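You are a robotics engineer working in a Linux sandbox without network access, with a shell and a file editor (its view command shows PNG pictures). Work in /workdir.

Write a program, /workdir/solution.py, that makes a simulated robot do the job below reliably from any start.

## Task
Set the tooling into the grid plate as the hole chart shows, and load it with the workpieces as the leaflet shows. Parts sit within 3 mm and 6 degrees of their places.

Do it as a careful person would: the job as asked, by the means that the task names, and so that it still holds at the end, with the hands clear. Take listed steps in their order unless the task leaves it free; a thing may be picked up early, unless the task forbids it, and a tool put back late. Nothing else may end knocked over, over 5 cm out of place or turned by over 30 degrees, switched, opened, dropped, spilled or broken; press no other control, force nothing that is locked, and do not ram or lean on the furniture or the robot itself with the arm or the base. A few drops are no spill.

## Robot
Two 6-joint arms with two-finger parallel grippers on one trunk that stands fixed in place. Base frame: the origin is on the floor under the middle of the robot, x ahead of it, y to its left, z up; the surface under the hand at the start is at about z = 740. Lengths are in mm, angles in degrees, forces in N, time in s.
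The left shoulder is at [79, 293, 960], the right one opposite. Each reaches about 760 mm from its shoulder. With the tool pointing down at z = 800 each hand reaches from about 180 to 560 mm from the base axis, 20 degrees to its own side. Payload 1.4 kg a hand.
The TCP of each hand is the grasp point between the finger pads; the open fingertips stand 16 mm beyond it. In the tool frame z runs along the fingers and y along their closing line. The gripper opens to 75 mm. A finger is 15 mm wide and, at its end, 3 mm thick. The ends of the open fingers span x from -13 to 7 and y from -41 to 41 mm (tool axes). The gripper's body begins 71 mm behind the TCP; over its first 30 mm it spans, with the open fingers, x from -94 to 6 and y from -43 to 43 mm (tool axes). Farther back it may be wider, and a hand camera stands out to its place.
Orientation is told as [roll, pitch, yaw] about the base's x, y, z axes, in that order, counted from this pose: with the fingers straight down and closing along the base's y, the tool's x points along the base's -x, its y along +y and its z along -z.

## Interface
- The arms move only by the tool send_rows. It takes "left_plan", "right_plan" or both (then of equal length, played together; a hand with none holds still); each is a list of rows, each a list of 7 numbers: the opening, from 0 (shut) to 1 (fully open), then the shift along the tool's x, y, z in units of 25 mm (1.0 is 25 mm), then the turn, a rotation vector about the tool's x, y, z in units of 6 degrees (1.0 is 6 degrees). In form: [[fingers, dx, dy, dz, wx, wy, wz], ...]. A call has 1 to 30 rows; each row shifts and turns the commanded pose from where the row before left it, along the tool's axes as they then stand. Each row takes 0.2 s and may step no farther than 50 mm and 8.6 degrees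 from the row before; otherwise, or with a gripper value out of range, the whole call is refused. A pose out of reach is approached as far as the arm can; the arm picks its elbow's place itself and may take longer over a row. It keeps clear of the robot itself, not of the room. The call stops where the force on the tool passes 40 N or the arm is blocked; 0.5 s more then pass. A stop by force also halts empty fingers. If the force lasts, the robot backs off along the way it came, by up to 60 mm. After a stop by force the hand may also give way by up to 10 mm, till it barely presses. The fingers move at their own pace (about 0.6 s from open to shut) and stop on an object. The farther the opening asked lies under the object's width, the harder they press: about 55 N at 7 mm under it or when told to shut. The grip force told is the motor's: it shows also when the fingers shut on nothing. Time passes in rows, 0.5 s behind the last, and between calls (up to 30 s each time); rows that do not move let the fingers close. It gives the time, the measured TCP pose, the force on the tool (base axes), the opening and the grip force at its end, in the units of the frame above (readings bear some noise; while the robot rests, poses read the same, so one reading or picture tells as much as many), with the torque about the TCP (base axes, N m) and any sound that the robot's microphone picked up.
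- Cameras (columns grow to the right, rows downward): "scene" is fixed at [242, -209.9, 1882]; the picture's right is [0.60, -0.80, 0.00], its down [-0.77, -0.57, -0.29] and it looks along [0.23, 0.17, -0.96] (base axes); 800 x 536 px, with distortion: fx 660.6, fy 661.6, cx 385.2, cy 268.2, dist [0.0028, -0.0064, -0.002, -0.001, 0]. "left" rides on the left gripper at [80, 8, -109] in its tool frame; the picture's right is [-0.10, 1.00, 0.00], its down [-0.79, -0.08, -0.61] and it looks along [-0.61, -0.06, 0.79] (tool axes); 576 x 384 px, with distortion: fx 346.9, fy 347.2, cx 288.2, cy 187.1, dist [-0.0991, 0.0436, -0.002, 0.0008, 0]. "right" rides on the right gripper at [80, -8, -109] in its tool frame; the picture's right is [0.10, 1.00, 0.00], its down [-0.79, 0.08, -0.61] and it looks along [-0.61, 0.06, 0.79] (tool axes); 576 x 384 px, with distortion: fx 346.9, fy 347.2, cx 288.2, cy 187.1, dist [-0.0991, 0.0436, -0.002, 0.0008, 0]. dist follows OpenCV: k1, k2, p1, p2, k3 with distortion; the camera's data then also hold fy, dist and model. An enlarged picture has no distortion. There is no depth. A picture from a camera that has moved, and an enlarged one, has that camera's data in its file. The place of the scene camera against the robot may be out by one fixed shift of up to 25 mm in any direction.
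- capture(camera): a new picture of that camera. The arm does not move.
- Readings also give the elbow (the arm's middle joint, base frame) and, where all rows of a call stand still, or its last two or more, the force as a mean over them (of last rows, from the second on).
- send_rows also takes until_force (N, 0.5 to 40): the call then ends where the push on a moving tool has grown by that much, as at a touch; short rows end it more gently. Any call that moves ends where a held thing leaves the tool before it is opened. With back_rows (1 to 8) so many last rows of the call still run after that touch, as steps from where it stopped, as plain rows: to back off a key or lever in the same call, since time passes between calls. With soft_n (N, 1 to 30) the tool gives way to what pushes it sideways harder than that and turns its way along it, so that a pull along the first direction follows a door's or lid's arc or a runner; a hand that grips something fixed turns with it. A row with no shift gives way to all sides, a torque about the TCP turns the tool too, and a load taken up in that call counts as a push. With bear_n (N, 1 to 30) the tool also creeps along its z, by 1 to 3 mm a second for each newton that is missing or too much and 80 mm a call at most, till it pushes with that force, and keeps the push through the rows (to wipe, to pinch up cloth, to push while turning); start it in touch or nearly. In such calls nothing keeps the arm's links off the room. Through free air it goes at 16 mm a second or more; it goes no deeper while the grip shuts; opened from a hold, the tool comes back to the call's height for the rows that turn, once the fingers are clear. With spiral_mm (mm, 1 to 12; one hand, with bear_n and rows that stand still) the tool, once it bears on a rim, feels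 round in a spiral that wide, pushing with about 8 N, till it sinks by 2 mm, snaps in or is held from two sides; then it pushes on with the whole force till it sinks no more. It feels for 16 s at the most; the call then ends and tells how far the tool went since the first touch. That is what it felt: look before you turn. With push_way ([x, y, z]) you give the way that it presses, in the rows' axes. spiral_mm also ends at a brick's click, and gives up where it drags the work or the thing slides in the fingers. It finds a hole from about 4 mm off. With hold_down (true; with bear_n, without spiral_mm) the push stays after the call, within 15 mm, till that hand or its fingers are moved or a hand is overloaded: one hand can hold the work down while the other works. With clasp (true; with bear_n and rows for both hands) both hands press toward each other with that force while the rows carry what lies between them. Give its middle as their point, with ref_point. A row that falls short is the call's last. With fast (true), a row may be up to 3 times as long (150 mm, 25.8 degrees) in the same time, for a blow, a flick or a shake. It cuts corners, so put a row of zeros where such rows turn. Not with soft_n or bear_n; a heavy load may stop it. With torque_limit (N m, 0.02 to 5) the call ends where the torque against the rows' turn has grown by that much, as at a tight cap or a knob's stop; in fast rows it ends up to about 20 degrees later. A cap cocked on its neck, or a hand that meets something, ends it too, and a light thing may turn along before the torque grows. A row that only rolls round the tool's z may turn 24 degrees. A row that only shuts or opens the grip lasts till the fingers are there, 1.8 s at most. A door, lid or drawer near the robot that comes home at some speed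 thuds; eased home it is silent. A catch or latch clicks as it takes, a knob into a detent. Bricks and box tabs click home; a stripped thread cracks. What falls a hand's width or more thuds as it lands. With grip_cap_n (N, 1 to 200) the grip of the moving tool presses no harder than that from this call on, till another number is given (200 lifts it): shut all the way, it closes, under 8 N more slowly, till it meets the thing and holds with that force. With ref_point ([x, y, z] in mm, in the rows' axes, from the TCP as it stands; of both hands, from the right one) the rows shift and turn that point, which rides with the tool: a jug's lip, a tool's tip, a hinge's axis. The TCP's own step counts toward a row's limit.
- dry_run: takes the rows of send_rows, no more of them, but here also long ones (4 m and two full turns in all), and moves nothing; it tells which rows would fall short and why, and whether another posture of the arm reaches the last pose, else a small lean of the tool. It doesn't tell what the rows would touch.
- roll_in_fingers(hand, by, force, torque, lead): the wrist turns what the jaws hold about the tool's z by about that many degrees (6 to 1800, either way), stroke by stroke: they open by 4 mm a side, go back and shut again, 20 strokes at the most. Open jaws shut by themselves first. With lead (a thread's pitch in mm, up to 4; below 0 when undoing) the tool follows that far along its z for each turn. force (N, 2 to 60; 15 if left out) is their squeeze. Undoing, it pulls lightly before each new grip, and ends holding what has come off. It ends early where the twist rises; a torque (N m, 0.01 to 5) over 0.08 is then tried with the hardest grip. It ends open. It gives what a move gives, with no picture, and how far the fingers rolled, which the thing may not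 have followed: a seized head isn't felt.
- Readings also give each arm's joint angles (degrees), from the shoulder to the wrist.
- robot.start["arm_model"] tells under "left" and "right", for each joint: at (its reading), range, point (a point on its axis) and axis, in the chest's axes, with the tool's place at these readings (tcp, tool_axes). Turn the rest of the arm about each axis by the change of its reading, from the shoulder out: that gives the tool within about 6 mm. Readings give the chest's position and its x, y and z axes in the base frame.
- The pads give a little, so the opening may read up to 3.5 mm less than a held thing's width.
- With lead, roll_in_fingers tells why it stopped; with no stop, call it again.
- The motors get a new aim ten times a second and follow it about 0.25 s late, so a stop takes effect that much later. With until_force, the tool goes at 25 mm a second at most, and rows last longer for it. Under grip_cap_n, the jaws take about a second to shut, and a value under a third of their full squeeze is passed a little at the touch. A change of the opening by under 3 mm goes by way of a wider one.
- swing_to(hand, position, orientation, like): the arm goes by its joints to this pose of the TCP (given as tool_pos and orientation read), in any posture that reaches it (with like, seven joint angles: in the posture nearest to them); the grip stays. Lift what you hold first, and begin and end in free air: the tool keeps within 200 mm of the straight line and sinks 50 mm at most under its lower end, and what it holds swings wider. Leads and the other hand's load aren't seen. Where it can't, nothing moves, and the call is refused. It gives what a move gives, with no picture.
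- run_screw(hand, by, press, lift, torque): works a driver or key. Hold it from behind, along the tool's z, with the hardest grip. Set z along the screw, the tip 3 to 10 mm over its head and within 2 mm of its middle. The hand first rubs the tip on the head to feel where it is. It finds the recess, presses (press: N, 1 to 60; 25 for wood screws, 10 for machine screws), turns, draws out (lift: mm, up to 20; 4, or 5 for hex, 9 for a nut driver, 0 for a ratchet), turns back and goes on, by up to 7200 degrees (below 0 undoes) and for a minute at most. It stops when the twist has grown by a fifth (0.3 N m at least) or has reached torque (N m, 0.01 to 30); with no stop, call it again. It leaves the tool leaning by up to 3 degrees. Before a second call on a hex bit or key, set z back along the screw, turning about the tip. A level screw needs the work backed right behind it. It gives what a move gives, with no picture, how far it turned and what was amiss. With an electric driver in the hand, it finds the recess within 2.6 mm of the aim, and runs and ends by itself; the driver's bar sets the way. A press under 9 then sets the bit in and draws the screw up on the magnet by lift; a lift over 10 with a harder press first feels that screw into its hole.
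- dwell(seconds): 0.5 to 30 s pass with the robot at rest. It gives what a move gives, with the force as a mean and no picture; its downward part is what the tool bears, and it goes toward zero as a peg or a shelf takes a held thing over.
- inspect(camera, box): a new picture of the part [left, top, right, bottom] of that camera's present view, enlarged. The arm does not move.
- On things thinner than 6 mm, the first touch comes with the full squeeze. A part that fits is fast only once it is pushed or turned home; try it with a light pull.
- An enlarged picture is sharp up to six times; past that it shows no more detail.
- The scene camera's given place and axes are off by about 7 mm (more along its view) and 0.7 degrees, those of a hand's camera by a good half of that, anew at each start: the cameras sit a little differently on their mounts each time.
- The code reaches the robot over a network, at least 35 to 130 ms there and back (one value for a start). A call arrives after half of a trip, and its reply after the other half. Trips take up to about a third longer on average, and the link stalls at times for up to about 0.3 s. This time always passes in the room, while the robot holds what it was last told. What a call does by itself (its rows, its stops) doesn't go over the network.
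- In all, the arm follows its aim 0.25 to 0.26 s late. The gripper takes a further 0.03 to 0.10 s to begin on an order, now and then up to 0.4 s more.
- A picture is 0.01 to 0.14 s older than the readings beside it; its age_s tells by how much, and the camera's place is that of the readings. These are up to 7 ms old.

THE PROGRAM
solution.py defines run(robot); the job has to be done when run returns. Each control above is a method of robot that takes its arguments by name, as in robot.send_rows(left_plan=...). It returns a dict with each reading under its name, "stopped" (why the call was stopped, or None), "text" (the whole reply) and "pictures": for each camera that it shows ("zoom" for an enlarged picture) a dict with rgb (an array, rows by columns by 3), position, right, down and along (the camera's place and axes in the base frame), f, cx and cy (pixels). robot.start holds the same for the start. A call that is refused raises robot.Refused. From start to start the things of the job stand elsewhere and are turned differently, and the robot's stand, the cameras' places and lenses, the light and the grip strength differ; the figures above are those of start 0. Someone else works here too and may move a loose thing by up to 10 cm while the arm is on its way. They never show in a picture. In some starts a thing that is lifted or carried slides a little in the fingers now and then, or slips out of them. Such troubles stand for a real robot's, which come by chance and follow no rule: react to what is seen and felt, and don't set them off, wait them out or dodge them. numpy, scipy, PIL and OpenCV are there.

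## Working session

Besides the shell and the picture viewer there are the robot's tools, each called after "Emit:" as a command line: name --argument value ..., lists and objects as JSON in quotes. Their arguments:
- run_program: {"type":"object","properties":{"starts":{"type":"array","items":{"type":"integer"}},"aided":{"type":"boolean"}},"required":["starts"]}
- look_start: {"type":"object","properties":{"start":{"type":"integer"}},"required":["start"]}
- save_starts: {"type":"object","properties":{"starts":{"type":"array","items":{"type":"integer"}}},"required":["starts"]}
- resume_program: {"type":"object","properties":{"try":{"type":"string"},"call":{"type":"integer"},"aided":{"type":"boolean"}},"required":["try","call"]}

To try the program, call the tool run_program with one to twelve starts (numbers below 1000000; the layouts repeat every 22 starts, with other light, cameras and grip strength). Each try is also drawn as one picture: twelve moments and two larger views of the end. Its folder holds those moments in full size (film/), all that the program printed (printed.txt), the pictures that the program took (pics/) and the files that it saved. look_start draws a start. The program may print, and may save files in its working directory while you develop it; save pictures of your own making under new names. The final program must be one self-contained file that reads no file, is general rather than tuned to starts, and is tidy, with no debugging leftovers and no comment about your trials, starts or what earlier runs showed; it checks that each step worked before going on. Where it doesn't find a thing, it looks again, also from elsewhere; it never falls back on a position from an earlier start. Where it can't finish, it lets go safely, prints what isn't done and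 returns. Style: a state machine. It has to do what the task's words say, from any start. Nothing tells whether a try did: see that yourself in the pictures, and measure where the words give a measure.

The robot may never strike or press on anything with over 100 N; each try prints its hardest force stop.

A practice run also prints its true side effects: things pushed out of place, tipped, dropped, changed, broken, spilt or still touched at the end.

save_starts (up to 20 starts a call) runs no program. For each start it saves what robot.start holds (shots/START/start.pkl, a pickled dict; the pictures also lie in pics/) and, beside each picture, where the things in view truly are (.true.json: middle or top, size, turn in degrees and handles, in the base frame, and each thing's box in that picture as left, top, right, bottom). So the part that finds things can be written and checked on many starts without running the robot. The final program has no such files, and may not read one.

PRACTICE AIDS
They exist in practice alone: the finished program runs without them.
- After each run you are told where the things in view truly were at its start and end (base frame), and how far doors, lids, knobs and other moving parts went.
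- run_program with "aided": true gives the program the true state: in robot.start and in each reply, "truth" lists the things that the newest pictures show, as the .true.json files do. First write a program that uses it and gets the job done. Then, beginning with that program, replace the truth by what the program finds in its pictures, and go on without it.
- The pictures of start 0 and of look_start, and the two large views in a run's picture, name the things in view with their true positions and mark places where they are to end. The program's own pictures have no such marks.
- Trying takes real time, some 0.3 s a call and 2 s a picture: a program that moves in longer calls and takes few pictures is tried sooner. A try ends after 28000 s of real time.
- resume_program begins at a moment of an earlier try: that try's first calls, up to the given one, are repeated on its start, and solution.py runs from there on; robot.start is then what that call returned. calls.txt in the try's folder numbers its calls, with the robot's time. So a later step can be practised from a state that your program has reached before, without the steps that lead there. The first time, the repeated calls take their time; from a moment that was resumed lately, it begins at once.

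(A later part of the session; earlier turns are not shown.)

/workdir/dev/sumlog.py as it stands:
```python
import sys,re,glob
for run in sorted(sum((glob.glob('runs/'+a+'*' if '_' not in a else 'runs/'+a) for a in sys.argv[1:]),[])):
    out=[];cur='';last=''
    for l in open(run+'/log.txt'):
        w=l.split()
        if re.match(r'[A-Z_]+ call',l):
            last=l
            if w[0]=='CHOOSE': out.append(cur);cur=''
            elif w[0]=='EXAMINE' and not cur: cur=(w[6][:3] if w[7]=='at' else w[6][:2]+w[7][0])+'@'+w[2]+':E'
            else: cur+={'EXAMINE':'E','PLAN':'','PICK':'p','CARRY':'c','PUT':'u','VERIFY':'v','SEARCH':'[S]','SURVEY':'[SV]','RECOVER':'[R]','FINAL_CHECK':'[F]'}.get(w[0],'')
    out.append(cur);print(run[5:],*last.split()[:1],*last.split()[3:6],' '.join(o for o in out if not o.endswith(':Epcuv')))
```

```bash
cd /workdir && ls src dev runs | head -100 && wc -l src/*.py
```

```text
dev:
a10.py
a3.py
a3b.py
a7.py
a9.py
base.py
boot.py
build.sh
cal1.py
cal2.py
cal3.py
dims.py
e1.py
e10.py
e11.py
e2.py
e3.py
e4.py
e5.py
e6.py
e7.py
e8.py
e9.py
f1.py
f2.py
found
fr.py
gl.py
ins.py
ins2.py
lab.py
ld.py
lg.sh
m1.py
m2.py
m3.py
m4.py
mont.py
p1.py
p2.py
p3.py
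p4.py
plate0.py
plot.py
rec.py
sd.py
sub.py
sumlog.py
t_cal.py
tab.py
tr.py
v.py

runs:
002_start1
004_start13
005_start13
006_start11
006_start13
006_start14
007_start11
007_start13
008_start13
009_start0
009_start20
009_start3
010_start33
011_start14
011_start17
011_start39
012_start10
012_start12
013_start10
013_start12
013_start2
014_start10
014_start12
014_start2
015_start44
016_start45
016_start47
016_start48
016_start50
016_start51
016_start52
016_start55
016_start57
016_start61
016_start62
016_start63
016_start65
017_start46
017_start49
017_start53
017_start54
017_start56
017_start58
017_start59
017_start60
   258 src/a_core.py
   160 src/b_shapes.py
   141 src/c_view.py
   112 src/d_fit.py
   164 src/e_arm.py
   117 src/f_space.py
   202 src/g_plan.py
   210 src/h_cell.py
   238 src/i_find.py
   140 src/j_job.py
   233 src/k_hand.py
   258 src/l_run.py
  2233 total
```

```bash
cd /workdir && python dev/sumlog.py 021 2>&1 | head -120
```

```text
021_start101 FINISH t=1161 cpu=142 mem=391 [SV] stu@161:EpcuE stu@350:EpcuEpcuv [F]
021_start102 FINISH t=1094 cpu=115 mem=359 [SV] man@349:EpE[S] blr@504:Epc[R][S] [F]
021_start103 FINISH t=1456 cpu=209 mem=397 [SV] stu@150:Ep[R] stu@165:E[S] stu@197:Ep[R] stu@212:E[S] stu@241:EpEp[R] stu@264:E[S] stu@293:EpEpcuE sha@334:EpcuE [F]
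021_start104 FINISH t=1341 cpu=120 mem=351 [SV] veb@158:Ep[R] veb@165:Ep[R] veb@172:Ep[R] veb@179:Ep[R] veb@186:EpcuEpcuv veb@238:Ep[R] veb@245:Ep[R] veb@252:Ep[R] veb@259:Ep[R] veb@266:Ep[R] veb@273:Ep[R] veb@280:Ep[R] veb@287:Ep[R] veb@294:Ep[R] veb@301:Ep[R] veb@308:Ep[R] veb@315:Ep[R] veb@322:Ep[R] veb@329:Ep[R] veb@336:Ep[R] veb@343:Ep[R] veb@350:Ep[R] veb@357:Ep[R] veb@364:Ep[R] veb@371:E grk@709:EpcuvE ork@774:EpcuEpcuv [F]
021_start106 FINISH t=1120 cpu=93 mem=363 [SV] sha@439:EpcuEpcuv [F]
021_start90 FINISH t=1087 cpu=86 mem=357 [SV] veb@157:Ep[R][S] veb@234:EpcuEpcucuv [F]
021_start92 FINISH t=1076 cpu=89 mem=363 [SV] man@372:EpEpcuv brr@541:EpcuvE blk@605:E[S] [F]
021_start96 FINISH t=1275 cpu=174 mem=389 [SV] stu@153:EpcuE stu@188:EpE[S] stu@240:E stu@244:E stu@248:E stu@252:E sha@256:EpcucuE veb@318:EpcuEpcuv stu@471:E stu@477:E stu@481:E knn@548:EpcuEpcuv [F]
021_start97 FINISH t=1411 cpu=179 mem=396 [SV] stu@152:EpcuE veb@181:EpcuEpcuv man@450:EpcuEpcuv ork@751:EpE[S] ork@790:EpEp[R] ork@820:EpE[S] ork@857:EpcuEpcuv [F]
```

```bash
cd /workdir; cat src/l_run.py src/k_hand.py
```

```text
from k_hand import *  # dev
# ------------------------------------------------------------ the state machine

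State = enum.Enum("State", "FIND_PLATE CALIBRATE SURVEY CHOOSE EXAMINE SEARCH PLAN PICK CARRY PUT "
                           "VERIFY RECOVER FINAL_CHECK FINISH DONE")
PATIENCE = 20


class Job:
    """Each state is the method of its name, which returns the next state."""

    def __init__(self, robot):
        self.robot, self.cell, self.steps = robot, Cell(robot), leaflet()
        self.places = [place for step in self.steps for place in step]
        self.place = self.part = self.arm = self.hand = self.leg = self.target = None
        self.surveys = self.attempts = self.stops = self.checks = 0

    def run(self):
        state = State.FIND_PLATE
        while state is not State.DONE:
            REC.state(self, state)  # dev
            if REC.t > 2000: break  # dev
            try:
                state = getattr(self, state.name.lower())()
            except (Stopped, self.robot.Refused):
                REC.say("STOP", [f.name for f in traceback.extract_tb(sys.exc_info()[2])[1:]], sys.exc_info()[1], self.arm and self.arm.q.round())  # dev
                self.stops += 1
                state = State.RECOVER if self.stops < 60 else State.FINISH if self.stops < 64 else State.DONE
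        undone = [place.name for place in self.places if place.part is None]
        print("Not done: " + ", ".join(undone) if undone else "All parts are in place.")

    def loose(self, kind):
        placed = [place.part for place in self.places]
        return [part for part in self.cell.parts if part.kind is kind and part not in placed]

    def missing(self):
        """The kinds of the parts whose whereabouts aren't known."""
        wanted = collections.Counter(place.kind for place in self.places)
        return list((wanted - collections.Counter(part.kind for part in self.cell.parts)).elements())

    def open_steps(self):
        """The steps that are left, each with the places that can still be filled."""
        steps, lacking = [], set()
        for step in self.steps:
            empty = [place for place in step if place.part is None]
            steps.append([place for place in empty if place.tries < PATIENCE and place.base not in lacking])
            lacking |= {place.kind.name for place in empty if place not in steps[-1]}
        return [step for step in steps if step]

    def coming_before(self, place):
        """The bodies that have to be set in before a place has its turn."""
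        earlier = itertools.takewhile(lambda step: place not in step, self.open_steps())
        return [(other.kind.shape, other.T) for step in earlier for other in step]

    def failed(self, state):
        self.part.failures += 1
        return state

    def measure(self, part, views):
        """Fit a part's pose anew to some views."""
        shape, others, fits = part.kind.shape, self.cell.things(part), []
        for size in np.arange(0, 3, 0.08):
            guess = nudged(part.T, self.cell.random.normal(0, size, 6) * [4, 4, 1.5, 5, 5, 8])
            fits += [Fit(shape, guess @ pose(rx(flip)), spread_of(4, 4, 4, 8, 8, 8), views, others,
                         (5 + size, 2.5, 1.2, 1.2)) for flip in (0, 180)]
            if size > 0.5 and max(fit.support for fit in fits) > SURE + 0.05:
                break
        fit = max(fits, key=lambda fit: fit.support + (0.02 * fit.T[2, 2] + sum(5 * knurl_lead(view, fit.T) for view in views)
                                                       if shape in KNOBS.values() else 0))
        REC.say("  measure", part.kind.name, "%.2f/%.2f" % tuple(max(f.support for f in fits[k::2]) for k in (0, 1)), fit.T[:3, 3], fit.T[:3, 3] - part.T[:3, 3], "tilt %.0f" % angle_between(fit.T[:3, 2], EZ), len(views))  # dev
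        REC.note(tag="measured", k=part.kind.name, T=fit.T, views=len(views))  # dev
        part.support = fit.support
        if fit.support > 0.3:
            bottom = apply(fit.T, shape.corners)[:, 2].min()
            part.T = shifted(fit.T, -bottom * (bottom < 3) * EZ)

    def look_for_missing(self, points):
        """Search above some points of the table; doubtful finds get a close look."""
        cell = self.cell
        finder = Finder(cell, cell.survey(points[cell.random.permutation(len(points))[:700]]))
        if not cell.tints:
            finder.find_fixtures()
        for part in finder.find(self.missing(), points):
            REC.say("  found", part.kind.name, part.T[:3, 3].round(), "%.2f" % part.support)  # dev
            if part.kind in self.missing():
                if part.support < SURE:
                    self.measure(part, cell.close_views(cell.nearest_arm(part.T[:3, 3]), part))
                if part.support > SURE - 0.02 * self.surveys:
                    cell.parts.append(part)

    def find_plate(self):
        for arm in self.cell.arms:
            arm.move(arm.parked)
        return State.CALIBRATE if self.cell.find_plate() else State.FINISH

    def calibrate(self):
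        return State.SURVEY if all(map(self.cell.calibrate, self.cell.arms)) else State.FINISH

    def survey(self):
        self.look_for_missing(self.cell.table_points(4))
        self.surveys += 1
        return State.SURVEY if self.missing() and self.surveys < 2 else State.CHOOSE

    def choose(self):
        """Take the next place of the leaflet and a part for it; first fetch parts that would get hemmed in."""
        steps = self.open_steps()
        if not steps:
            return State.FINAL_CHECK if self.checks < 3 else State.FINISH
        for step in steps:
            for place, part in ((place, part) for place in step for part in self.loose(place.kind)):
                if part.urgent is None:
                    coming = self.coming_before(place) + [(other.kind.shape, other.T) for other in step]
                    part.urgent = hemmed_in(self.cell, part, coming)
                if part.urgent and step is not steps[0] and place.tries < 5:
                    self.place, self.part, self.arm = place, part, self.cell.nearest_arm(part.T[:3, 3])
                    return State.EXAMINE
        self.place, options = min(steps[0], key=lambda place: place.tries // 6), []
        for part in self.loose(self.place.kind):
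            cost, legs = next(plans(self.cell, part, self.place.T, []))
            in_the_way = norm((part.T - self.place.T)[:2, 3]) < part.kind.shape.radius
            options.append((min(cost, 20) + 4 * part.failures - 30 * part.urgent - 100 * in_the_way, part,
                            legs[0][0] if legs else self.cell.nearest_arm(part.T[:3, 3])))
        if not options:
            self.place.tries += 5
            return State.SURVEY
        _, self.part, self.arm = min(options, key=lambda option: option[0])
        return State.EXAMINE

    def examine(self):
        self.place.tries += 1
        if self.place.tries >= PATIENCE:
            return State.CHOOSE
        self.measure(self.part, self.cell.close_views(self.arm, self.part))
        if self.part.support < SURE - 0.03 - 0.012 * min(self.place.tries, 8):
            return self.failed(State.SEARCH)
        if self.coming_before(self.place):
            return State.PLAN if self.part.urgent else State.CHOOSE
        if self.place.holds(self.part.T):
            self.place.fill(self.part)
            return State.CHOOSE
        return State.PLAN

    def search(self):
        """Look for a part around the spot where it was last known to be."""
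        self.cell.parts.remove(self.part)
        points = self.cell.table_points(4)
        self.look_for_missing(points[norm(points[:, :2] - self.part.T[:2, 3]) < 115 + self.part.kind.shape.radius])
        return State.CHOOSE

    def plan(self):
        ways, known = plans(self.cell, self.part, self.place.T, self.coming_before(self.place)), []
        for bearable, way in zip((8, 20, 20, np.inf), ways):
            known.append(way)
            cost, legs = min(known, key=lambda way: way[0])
            if cost < bearable:
                self.leg, self.arm = legs[0], legs[0][0]
                REC.say("  plan %.1f" % cost, [(a.side, s1.T[:3, 3].round() if s1 else "anyhow 0 0 0", a.model.angles(s0.choice(a, g)[0]).round(), s1 and a.model.angles(s1.choice(a, g)[0]).round()) for a, g, s0, s1 in legs], np.array([w[0] for w in known]))  # dev
                return State.PICK
        self.place.tries += 5
        return self.failed(State.CHOOSE)

    def pick(self):
        arm, grasp, start, _ = self.leg
        tool, opening = start.choice(arm, grasp)
        self.hand, self.attempts = Hand(self.cell, arm, self.part), 0
        if not self.hand.reach_for(tool, opening) and self.part.failures % 2 == 0:
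            return self.failed(State.EXAMINE)
        if not self.hand.grip(tool, start.kind.grasps[grasp], start.kind.widths[grasp]):
            self.hand.release(opening)
            return self.failed(State.EXAMINE)
        self.hand.lift(HOVER)
        return State.CARRY

    def carry(self):
        """Take the part to where the plan has it go or, if the hold doesn't allow that, to the mat."""
        hand = self.hand
        if not hand.gripping:
            return State.RECOVER
        hand.look_at_hold()
        trusted = self.attempts < 6 and self.part.support > 0.44 - 0.02 * self.place.tries
        wanted = self.leg[3] if trusted else None
        self.target = destination(self.cell, self.arm, self.part, self.part.kind.held_as(hand.hold, hand.width), wanted)
        REC.say("  target", self.target.T[:3, 3].round(), self.target.seat, "%.1f" % self.target.costs.min())  # dev
        hand.travel(self.target.choice(self.arm, 0)[0], EZ)
        return State.PUT

    def put(self):
        hand, (tool, opening) = self.hand, self.target.choice(self.arm, 0)
        if not hand.gripping:
            return State.RECOVER
        self.attempts += 1
        if hand.look_at_hold() > 4 and self.attempts < 9:
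            return State.CARRY
        goal = self.part.kind.nearest_twin(self.target.T, tool @ hand.hold)
        if not (self.target.seat and hand.depth):
            hand.set_down(goal @ inverse(hand.hold))
        elif not hand.insert(goal @ inverse(hand.hold), self.attempts - 1):
            return State.PUT if self.attempts < 6 else self.failed(State.CARRY)
        self.part.T, self.part.urgent = goal, None
        hand.release(opening)
        return State.VERIFY if self.place.holds(self.part.T) else State.EXAMINE

    def verify(self):
        """Check from where the hand let go that the part sits in its place."""
        view = self.cell.rig.look(self.arm.side, apply(self.part.T, self.part.kind.shape.corners), 20)
        if not self.place.shown_by(self.cell, self.part, [self.cell.register(view)]):
            return State.EXAMINE
        self.place.fill(self.part)
        return State.CHOOSE

    def recover(self):
        """Get clear after a move was stopped or a part was lost."""
        hand = self.hand
        for arm in self.cell.arms:
            arm.anchor()
        if hand is None:
            return State.CHOOSE if self.surveys else State.CALIBRATE if self.cell.fixtures else State.FIND_PLATE
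        if hand.hold is None:
            if hand.tool[2, 3] < 70:
                hand.release(max(hand.arm.grip, hand.width + GAPE))
            return self.failed(State.CHOOSE)
        self.attempts += 2
        if hand.gripping and self.attempts < 13:
            hand.lift(np.clip(90 - hand.tool[2, 3], 2, HOVER))
            return State.CARRY
        self.part.T = hand.below()
        if hand.gripping:
            hand.glide(self.part.T @ inverse(hand.hold), 20)
        hand.release(hand.width + GAPE)
        return self.failed(State.SEARCH)

    def final_check(self):
        """Look at the plate again; a part that bears another is shown by that one."""
        cell, arm = self.cell, self.cell.nearest_arm(PLATE.middle)
        quarters = [slab(80, 110, 25, 50, at=at) for at in itertools.product((-40, 45), (-60, 60))]
        views = [cell.register(cell.rig.look(arm.side, quarter, 12))
                 for _ in cell.vantages(arm, HOLES + 30 * EZ, (300, 380), 3) for quarter in quarters]
        bases = {place.base for place in self.places if place.part}
        doubtful = [place for place in self.places
                    if place.part and place.kind.name not in bases and not place.shown_by(cell, place.part, views)]
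        for place in doubtful:
            place.part = None
        self.checks += 1
        return State.CHOOSE if doubtful else State.FINISH

    def finish(self):
        hand = self.hand
        if hand and hand.hold is not None:
            hand.glide(hand.below() @ inverse(hand.hold), 20)
            hand.release(hand.width + GAPE)
        for arm in self.cell.arms:
            self.cell.park(arm)
        return State.DONE


def run(robot):
    robot = Rec(robot)  # dev
    Job(robot).run()
from j_job import *  # dev
# -------------------------------------------------------------------- handling

NO_PUSH = np.zeros(3)

# By a kind's last word: its weight (N), how deep it sinks into its seat, how far it
# leans to catch the seat's rim and how far from the seat it first touches down.
SEATING = {"block": (2.8, PIN, 12, 5), "stud": (0.5, PIN, 12, 5), "mandrel": (0.6, PIN, 12, 5),
           "nest": (1.2, PIN, 12, 5), "shaft": (3.0, 0, 0, 0), "nameplate": (0.4, 7, 0, 2),
           "ring": (1.0, 12, 0, 2), "knob": (0.5, 7, 12, 5)}


class Hand:
    """Fine moves of an arm with one part, corrected by the arm's own camera.

    The first joint turns smoothly, so it sets the sideways position.  The others stick
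    and slip, so along the arm's plane a part is dragged until its seat catches it.
    """

    def __init__(self, cell, arm, part):
        self.cell, self.arm, self.part = cell, arm, part
        self.weight, self.depth, self.lean, self.run_up = SEATING[part.kind.name.split()[-1]]
        self.point, self.correction, self.push = 9 * EZ, pose(), NO_PUSH
        self.hold, self.width = None, 0.0

    @property
    def tool(self):
        return self.correction @ self.arm.tool

    @property
    def gripping(self):
        return self.arm.grip == 0 and 2.5 < self.arm.opening < self.width + 4

    def angles(self, T):
        return self.arm.model.angles(inverse(self.correction) @ T)

    def miss(self, T):
        return apply(T, self.point) - apply(self.tool, self.point)

    def sideways(self, q):
        return unit(self.arm.model.base[:3, :3] @ rz(q[0] + self.arm.model.zeros[0])[:, 1] * [1, 1, 0])

    def travel(self, T, way):
        """Go to a posture some way above a tool pose."""
        self.correction = pose()
        q = self.angles(shifted(T, way * HOVER + np.outer([22, 12, 0], EZ)))
        fine = (joint_room(q) > 2) & (q[:, 2] > -50) | [False, False, True]
        self.cell.park(self.cell.rig.other(self.arm))
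        if self.hold is None:
            self.cell.go(self.arm, q[fine][0])
        else:
            self.cell.go(self.arm, q[fine][0], self.part, (self.part.kind.shape, self.hold))
        self.arm.anchor()

    def settle(self, T):
        """Shake the joints onto a pose, and learn the load from how far they stay under it."""
        arm, q, self.push = self.arm, self.angles(T), NO_PUSH
        shake = np.outer(np.linspace(1.6, 0.6, 8) * (-1) ** np.arange(8), arm.FRICTION)
        arm.play([*arm.steps([q], 12), *(q + shake), q])
        per_newton = strain(q, EZ)
        REC.say("  settle", self.miss(T), "load %.1f %+.1f" % (arm.load, (q - arm.q) @ per_newton / (per_newton @ per_newton)))  # dev
        arm.load += np.clip(0.7 * (q - arm.q) @ per_newton / (per_newton @ per_newton), -1, 1)

    def glide(self, T, rows, push=NO_PUSH, shake=0.0, in_plane=True):
        """Move the point straight to where T has it, against the joints' friction and with a push (N)."""
        arm, tip = self.arm, pose(p=self.point)
        twist, side = difference(T @ tip, self.tool @ tip), self.sideways(arm.q)
        if in_plane:
            twist = np.concatenate([twist[:3] - side * (side @ twist[:3]), side * (side @ twist[3:])])
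        path = np.array([nudged(self.tool @ tip, twist * share) for share in np.linspace(0, 1, rows)])
        q = self.angles(path @ inverse(tip)) - arm.slack
        q += np.clip((q[-1] - q[0]) / 0.25, -1, 1) * arm.drag
        q += strain(q, np.linspace(self.push, push, rows) @ arm.model.base[:3, :3], self.point)
        q += shake * np.outer((-1) ** np.arange(rows), arm.FRICTION)
        self.push = push
        arm.play([*arm.steps(q[:1]), *q[1:]])
        REC.say("  glide", np.array([np.cross(side, EZ), side, EZ]) @ -self.miss(T), difference(self.tool, T)[3:], arm.force)  # dev

    def relax(self):
        self.push, self.arm.load = NO_PUSH, 0.0
        self.arm.move(self.arm.q, speed=15.0)

    def sight(self, body, spread, points, margin):
        """Correct the tool's pose by a picture of a known body; tells whether that showed."""
        shape, T = body
        view = self.cell.rig.look(self.arm.side, points, margin)
        view.doubt = 0.02
        others = [other for other in self.cell.things(self.part) if other[0] is not shape]
        if self.hold is not None:
            others.append((self.part.kind.shape, self.arm.tool @ self.hold))
        fit = Fit(shape, T, spread, [view], others, (4, 2, 1))
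        REC.say("  sight %.2f" % fit.support, difference(T, fit.T)[:3])  # dev
        if fit.support > 0.42:
            self.correction = T @ inverse(fit.T)
        return fit.support > 0.42

    def swivel(self, distance, onward):
        """Shift the point sideways with the first joint; onward if it last turned the same way."""
        arm, q = self.arm, self.arm.commanded
        step = np.degrees(distance / norm(apply(arm.reading, self.point)[:2]))
        q[0] = q[0] + 0.8 * step if onward else arm.q[0] + np.sign(step) * arm.FRICTION[0] + step
        arm.play([(arm.commanded + q) / 2, q])

    def align(self, T, tolerance, *landmark):
        """Bring the point into the arm's plane through its place in T; tells whether the landmark showed."""
        last = 0.0
        for _ in range(6):
            seen = self.sight(*landmark)
            distance = self.miss(T) @ self.sideways(self.arm.q)
            REC.say("  align %.2f" % distance)  # dev
            if abs(distance) < tolerance or not seen and self.hold is None:
                break
            self.swivel(distance, distance * last > 0)
            last = distance
        return seen

    def align_on_plate(self, T):
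        self.align(T, 0.5, self.cell.fixtures["plate"], spread_of(1, 1, 1, 0.15, 0.15, 0.15),
                   [*apply(T, self.point)[:2], PLATE_TOP - PIN], 28 + self.part.kind.shape.radius / 2)

    def reach_for(self, T, opening):
        """Hover over a grasp; tells whether the part is still seen there."""
        hover, (shape, place) = shifted(T, upward(T) * HOVER), self.part.body
        self.arm.grip = opening
        self.travel(T, upward(T))
        self.settle(hover)
        return self.align(hover, 1.5, self.part.body, spread_of(1.5, 1.5, 1, 0.1, 0.1, 0.1),
                          apply(place, shape.corners), 14)

    def grip(self, T, grasp, width):
        """Sink onto a grasp, a low one till the fingertips touch, and shut; tells whether the part is held."""
        balls = hand_at(T, self.arm.opening, FINGERTIPS)
        low = (balls[:, 2] - balls[:, 3] - self.cell.ground(balls[:, :3])).min() < 3
        for rows in (9, 4, 4, 4):
            self.glide(shifted(T, -(2.5 if low else 0.3) * EZ), rows, in_plane=False)
            if norm(self.miss(T)) < 2.8 and self.miss(T)[2] > -1.5:
                break
        self.width = width
        hold = shifted(inverse(grasp), self.miss(T) @ T[:3, :3] * [1, 0, 1])
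        self.relax()
        self.arm.set_grip(0)
        REC.say("  opening %.1f of %.0f" % (self.arm.opening, width))  # dev
        if self.gripping:
            self.hold, self.width = hold, self.arm.opening + 1
        return self.gripping

    def lift(self, height):
        self.push, self.arm.load = NO_PUSH, self.weight
        self.glide(shifted(self.tool, height * EZ), 10, shake=0.7)

    def look_at_hold(self):
        """Measure how the part lies in the fingers; tells by how much (mm) that has changed."""
        arm, shape, before = self.arm, self.part.kind.shape, self.hold
        view = self.cell.rig.look(arm.side, apply(arm.tool @ before, shape.corners), 12)
        view.doubt, axes, options = 0.05, np.kron(np.eye(2), arm.tool[:3, :3]), []
        for cocking in (0.7, 5, 5):
            spread = axes @ spread_of(2, 1, 2, cocking, 4, cocking) @ axes.T
            for size in np.linspace(0, 1, 30):
                guess = nudged(before, self.cell.random.normal(0, size, 6) * [6, 0, 6, 2 * cocking, 20, cocking])
                fit = Fit(shape, arm.tool @ guess, spread, [view], reaches=(3.5 + cocking, 3, 1.5, 1))
                hold = inverse(arm.tool) @ fit.T
                change = norm(apply(hold, shape.corners) - apply(before, shape.corners)).max()
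                options.append((fit.support - 0.007 * min(change, 18) - 0.008 * cocking, change, hold))
            worth, change, self.hold = max(options, key=lambda option: option[0])
            if worth > SURE + 0.04:
                break
        self.part.support = worth
        REC.say("  hold %.2f (first %.2f)" % (worth, options[0][0]), difference(self.hold, before), "opening %.1f" % arm.opening)  # dev
        REC.note(tag="held", k=self.part.kind.name, T=arm.tool @ self.hold)  # dev
        return change

    def approaches(self, T):
        """The ways into the seat that leave room: (leading point, tool pose at the rim, run-up)."""
        kind, seated = self.part.kind, T @ self.hold
        side, bodies = self.sideways(self.angles(T)), self.cell.obstacles(self.part)
        bottom = apply(seated, kind.shape.corners)[:, 2].min()
        tips = apply(seated, kind.pins) if len(kind.pins) else np.array([[*seated[:2, 3], bottom]])
        options = []
        for share, way in itertools.product((1, 0.7, 0.4, 0), (1, -1)):
            R, run_up = turn(-side * way * share * self.lean), np.cross(side, EZ) * way * self.run_up
            lead = tips[np.argmin(tips @ R[2])]
            rim = pose(R, lead + self.depth * EZ) @ shifted(T, -lead)
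            q = self.angles(shifted(rim, np.outer([1.3, -0.4], run_up)))
            room = np.minimum(clearance(self.arm, q, self.width, bodies, 3), joint_room(q)).min()
            stretch = max(-50 - q[:, 2].min(), 0)
            options.append((3 - room + stretch / 4 - 2 * share - 0.35 * way, way, apply(inverse(T), lead), rim, run_up))
        options.sort(key=lambda option: option[0])
        reverse = next(option for option in options if option[1] != options[0][1])
        REC.say("  approach cost %.1f way %d, reverse %.1f" % (*options[0][:2], reverse[0]))  # dev
        return [option[2:] for option in (options[0], options[0], reverse) if option[0] < options[0][0] + 2.5]

    def insert(self, T, attempt):
        """Work the part into the seat where the tool has pose T; tells whether it went home."""
        approaches = self.approaches(T)
        self.point, rim, run_up = approaches[attempt % len(approaches)]
        aside = self.sideways(self.arm.q) * (0, 0, 0, 1.3, -1.3)[attempt % 5]
        start = shifted(rim, run_up + aside + 8 * EZ)
        self.settle(start)
        self.align_on_plate(start)
        self.glide(shifted(rim, run_up), 5, -1.5 * EZ)
        self.glide(shifted(rim, -0.6 * run_up), 10, -4 * EZ - 0.4 * run_up)
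        self.glide(shifted(T, (self.depth - 3) * EZ), 10, -5 * EZ, 1.0)
        for force in (5, 8, 11):
            self.glide(T, 8, -force * EZ, 1.0)
            rise = (self.tool @ self.hold - T @ self.hold)[2, 3]
            if not 1.2 < rise < self.depth - 1.5:
                break
        home = rise < 3 and norm(self.miss(T)[:2]) < 7
        REC.say("  INSERT", self.part.kind.name, attempt, "rise %.1f" % rise, self.arm.q.round(), home)  # dev
        if not home:
            self.relax()
            self.lift(self.depth + 16 - rise)
        return home

    def below(self):
        """The pose of the held part on the ground right under it."""
        T = self.tool @ self.hold
        return resting(self.part.kind.shape, T[:3, :3], [*T[:2, 3], self.cell.ground(T[:3, 3])])

    def set_down(self, T):
        """Lower the part until it touches the ground, about where the tool has pose T."""
        self.point = self.hold[:3, 3]
        self.settle(shifted(T, 15 * EZ))
        if self.cell.ground(apply(T, self.point)) > 0:
            self.align_on_plate(shifted(T, 15 * EZ))
        self.glide(T, 8)
        self.glide(self.tool, 4, -(0.7 + self.weight / 2) * EZ)

    def release(self, opening):
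        self.relax()
        self.hold, self.point = None, 9 * EZ
        self.arm.set_grip(opening)
        self.glide(shifted(self.tool, upward(self.tool) * HOVER), 8, in_plane=False)
```

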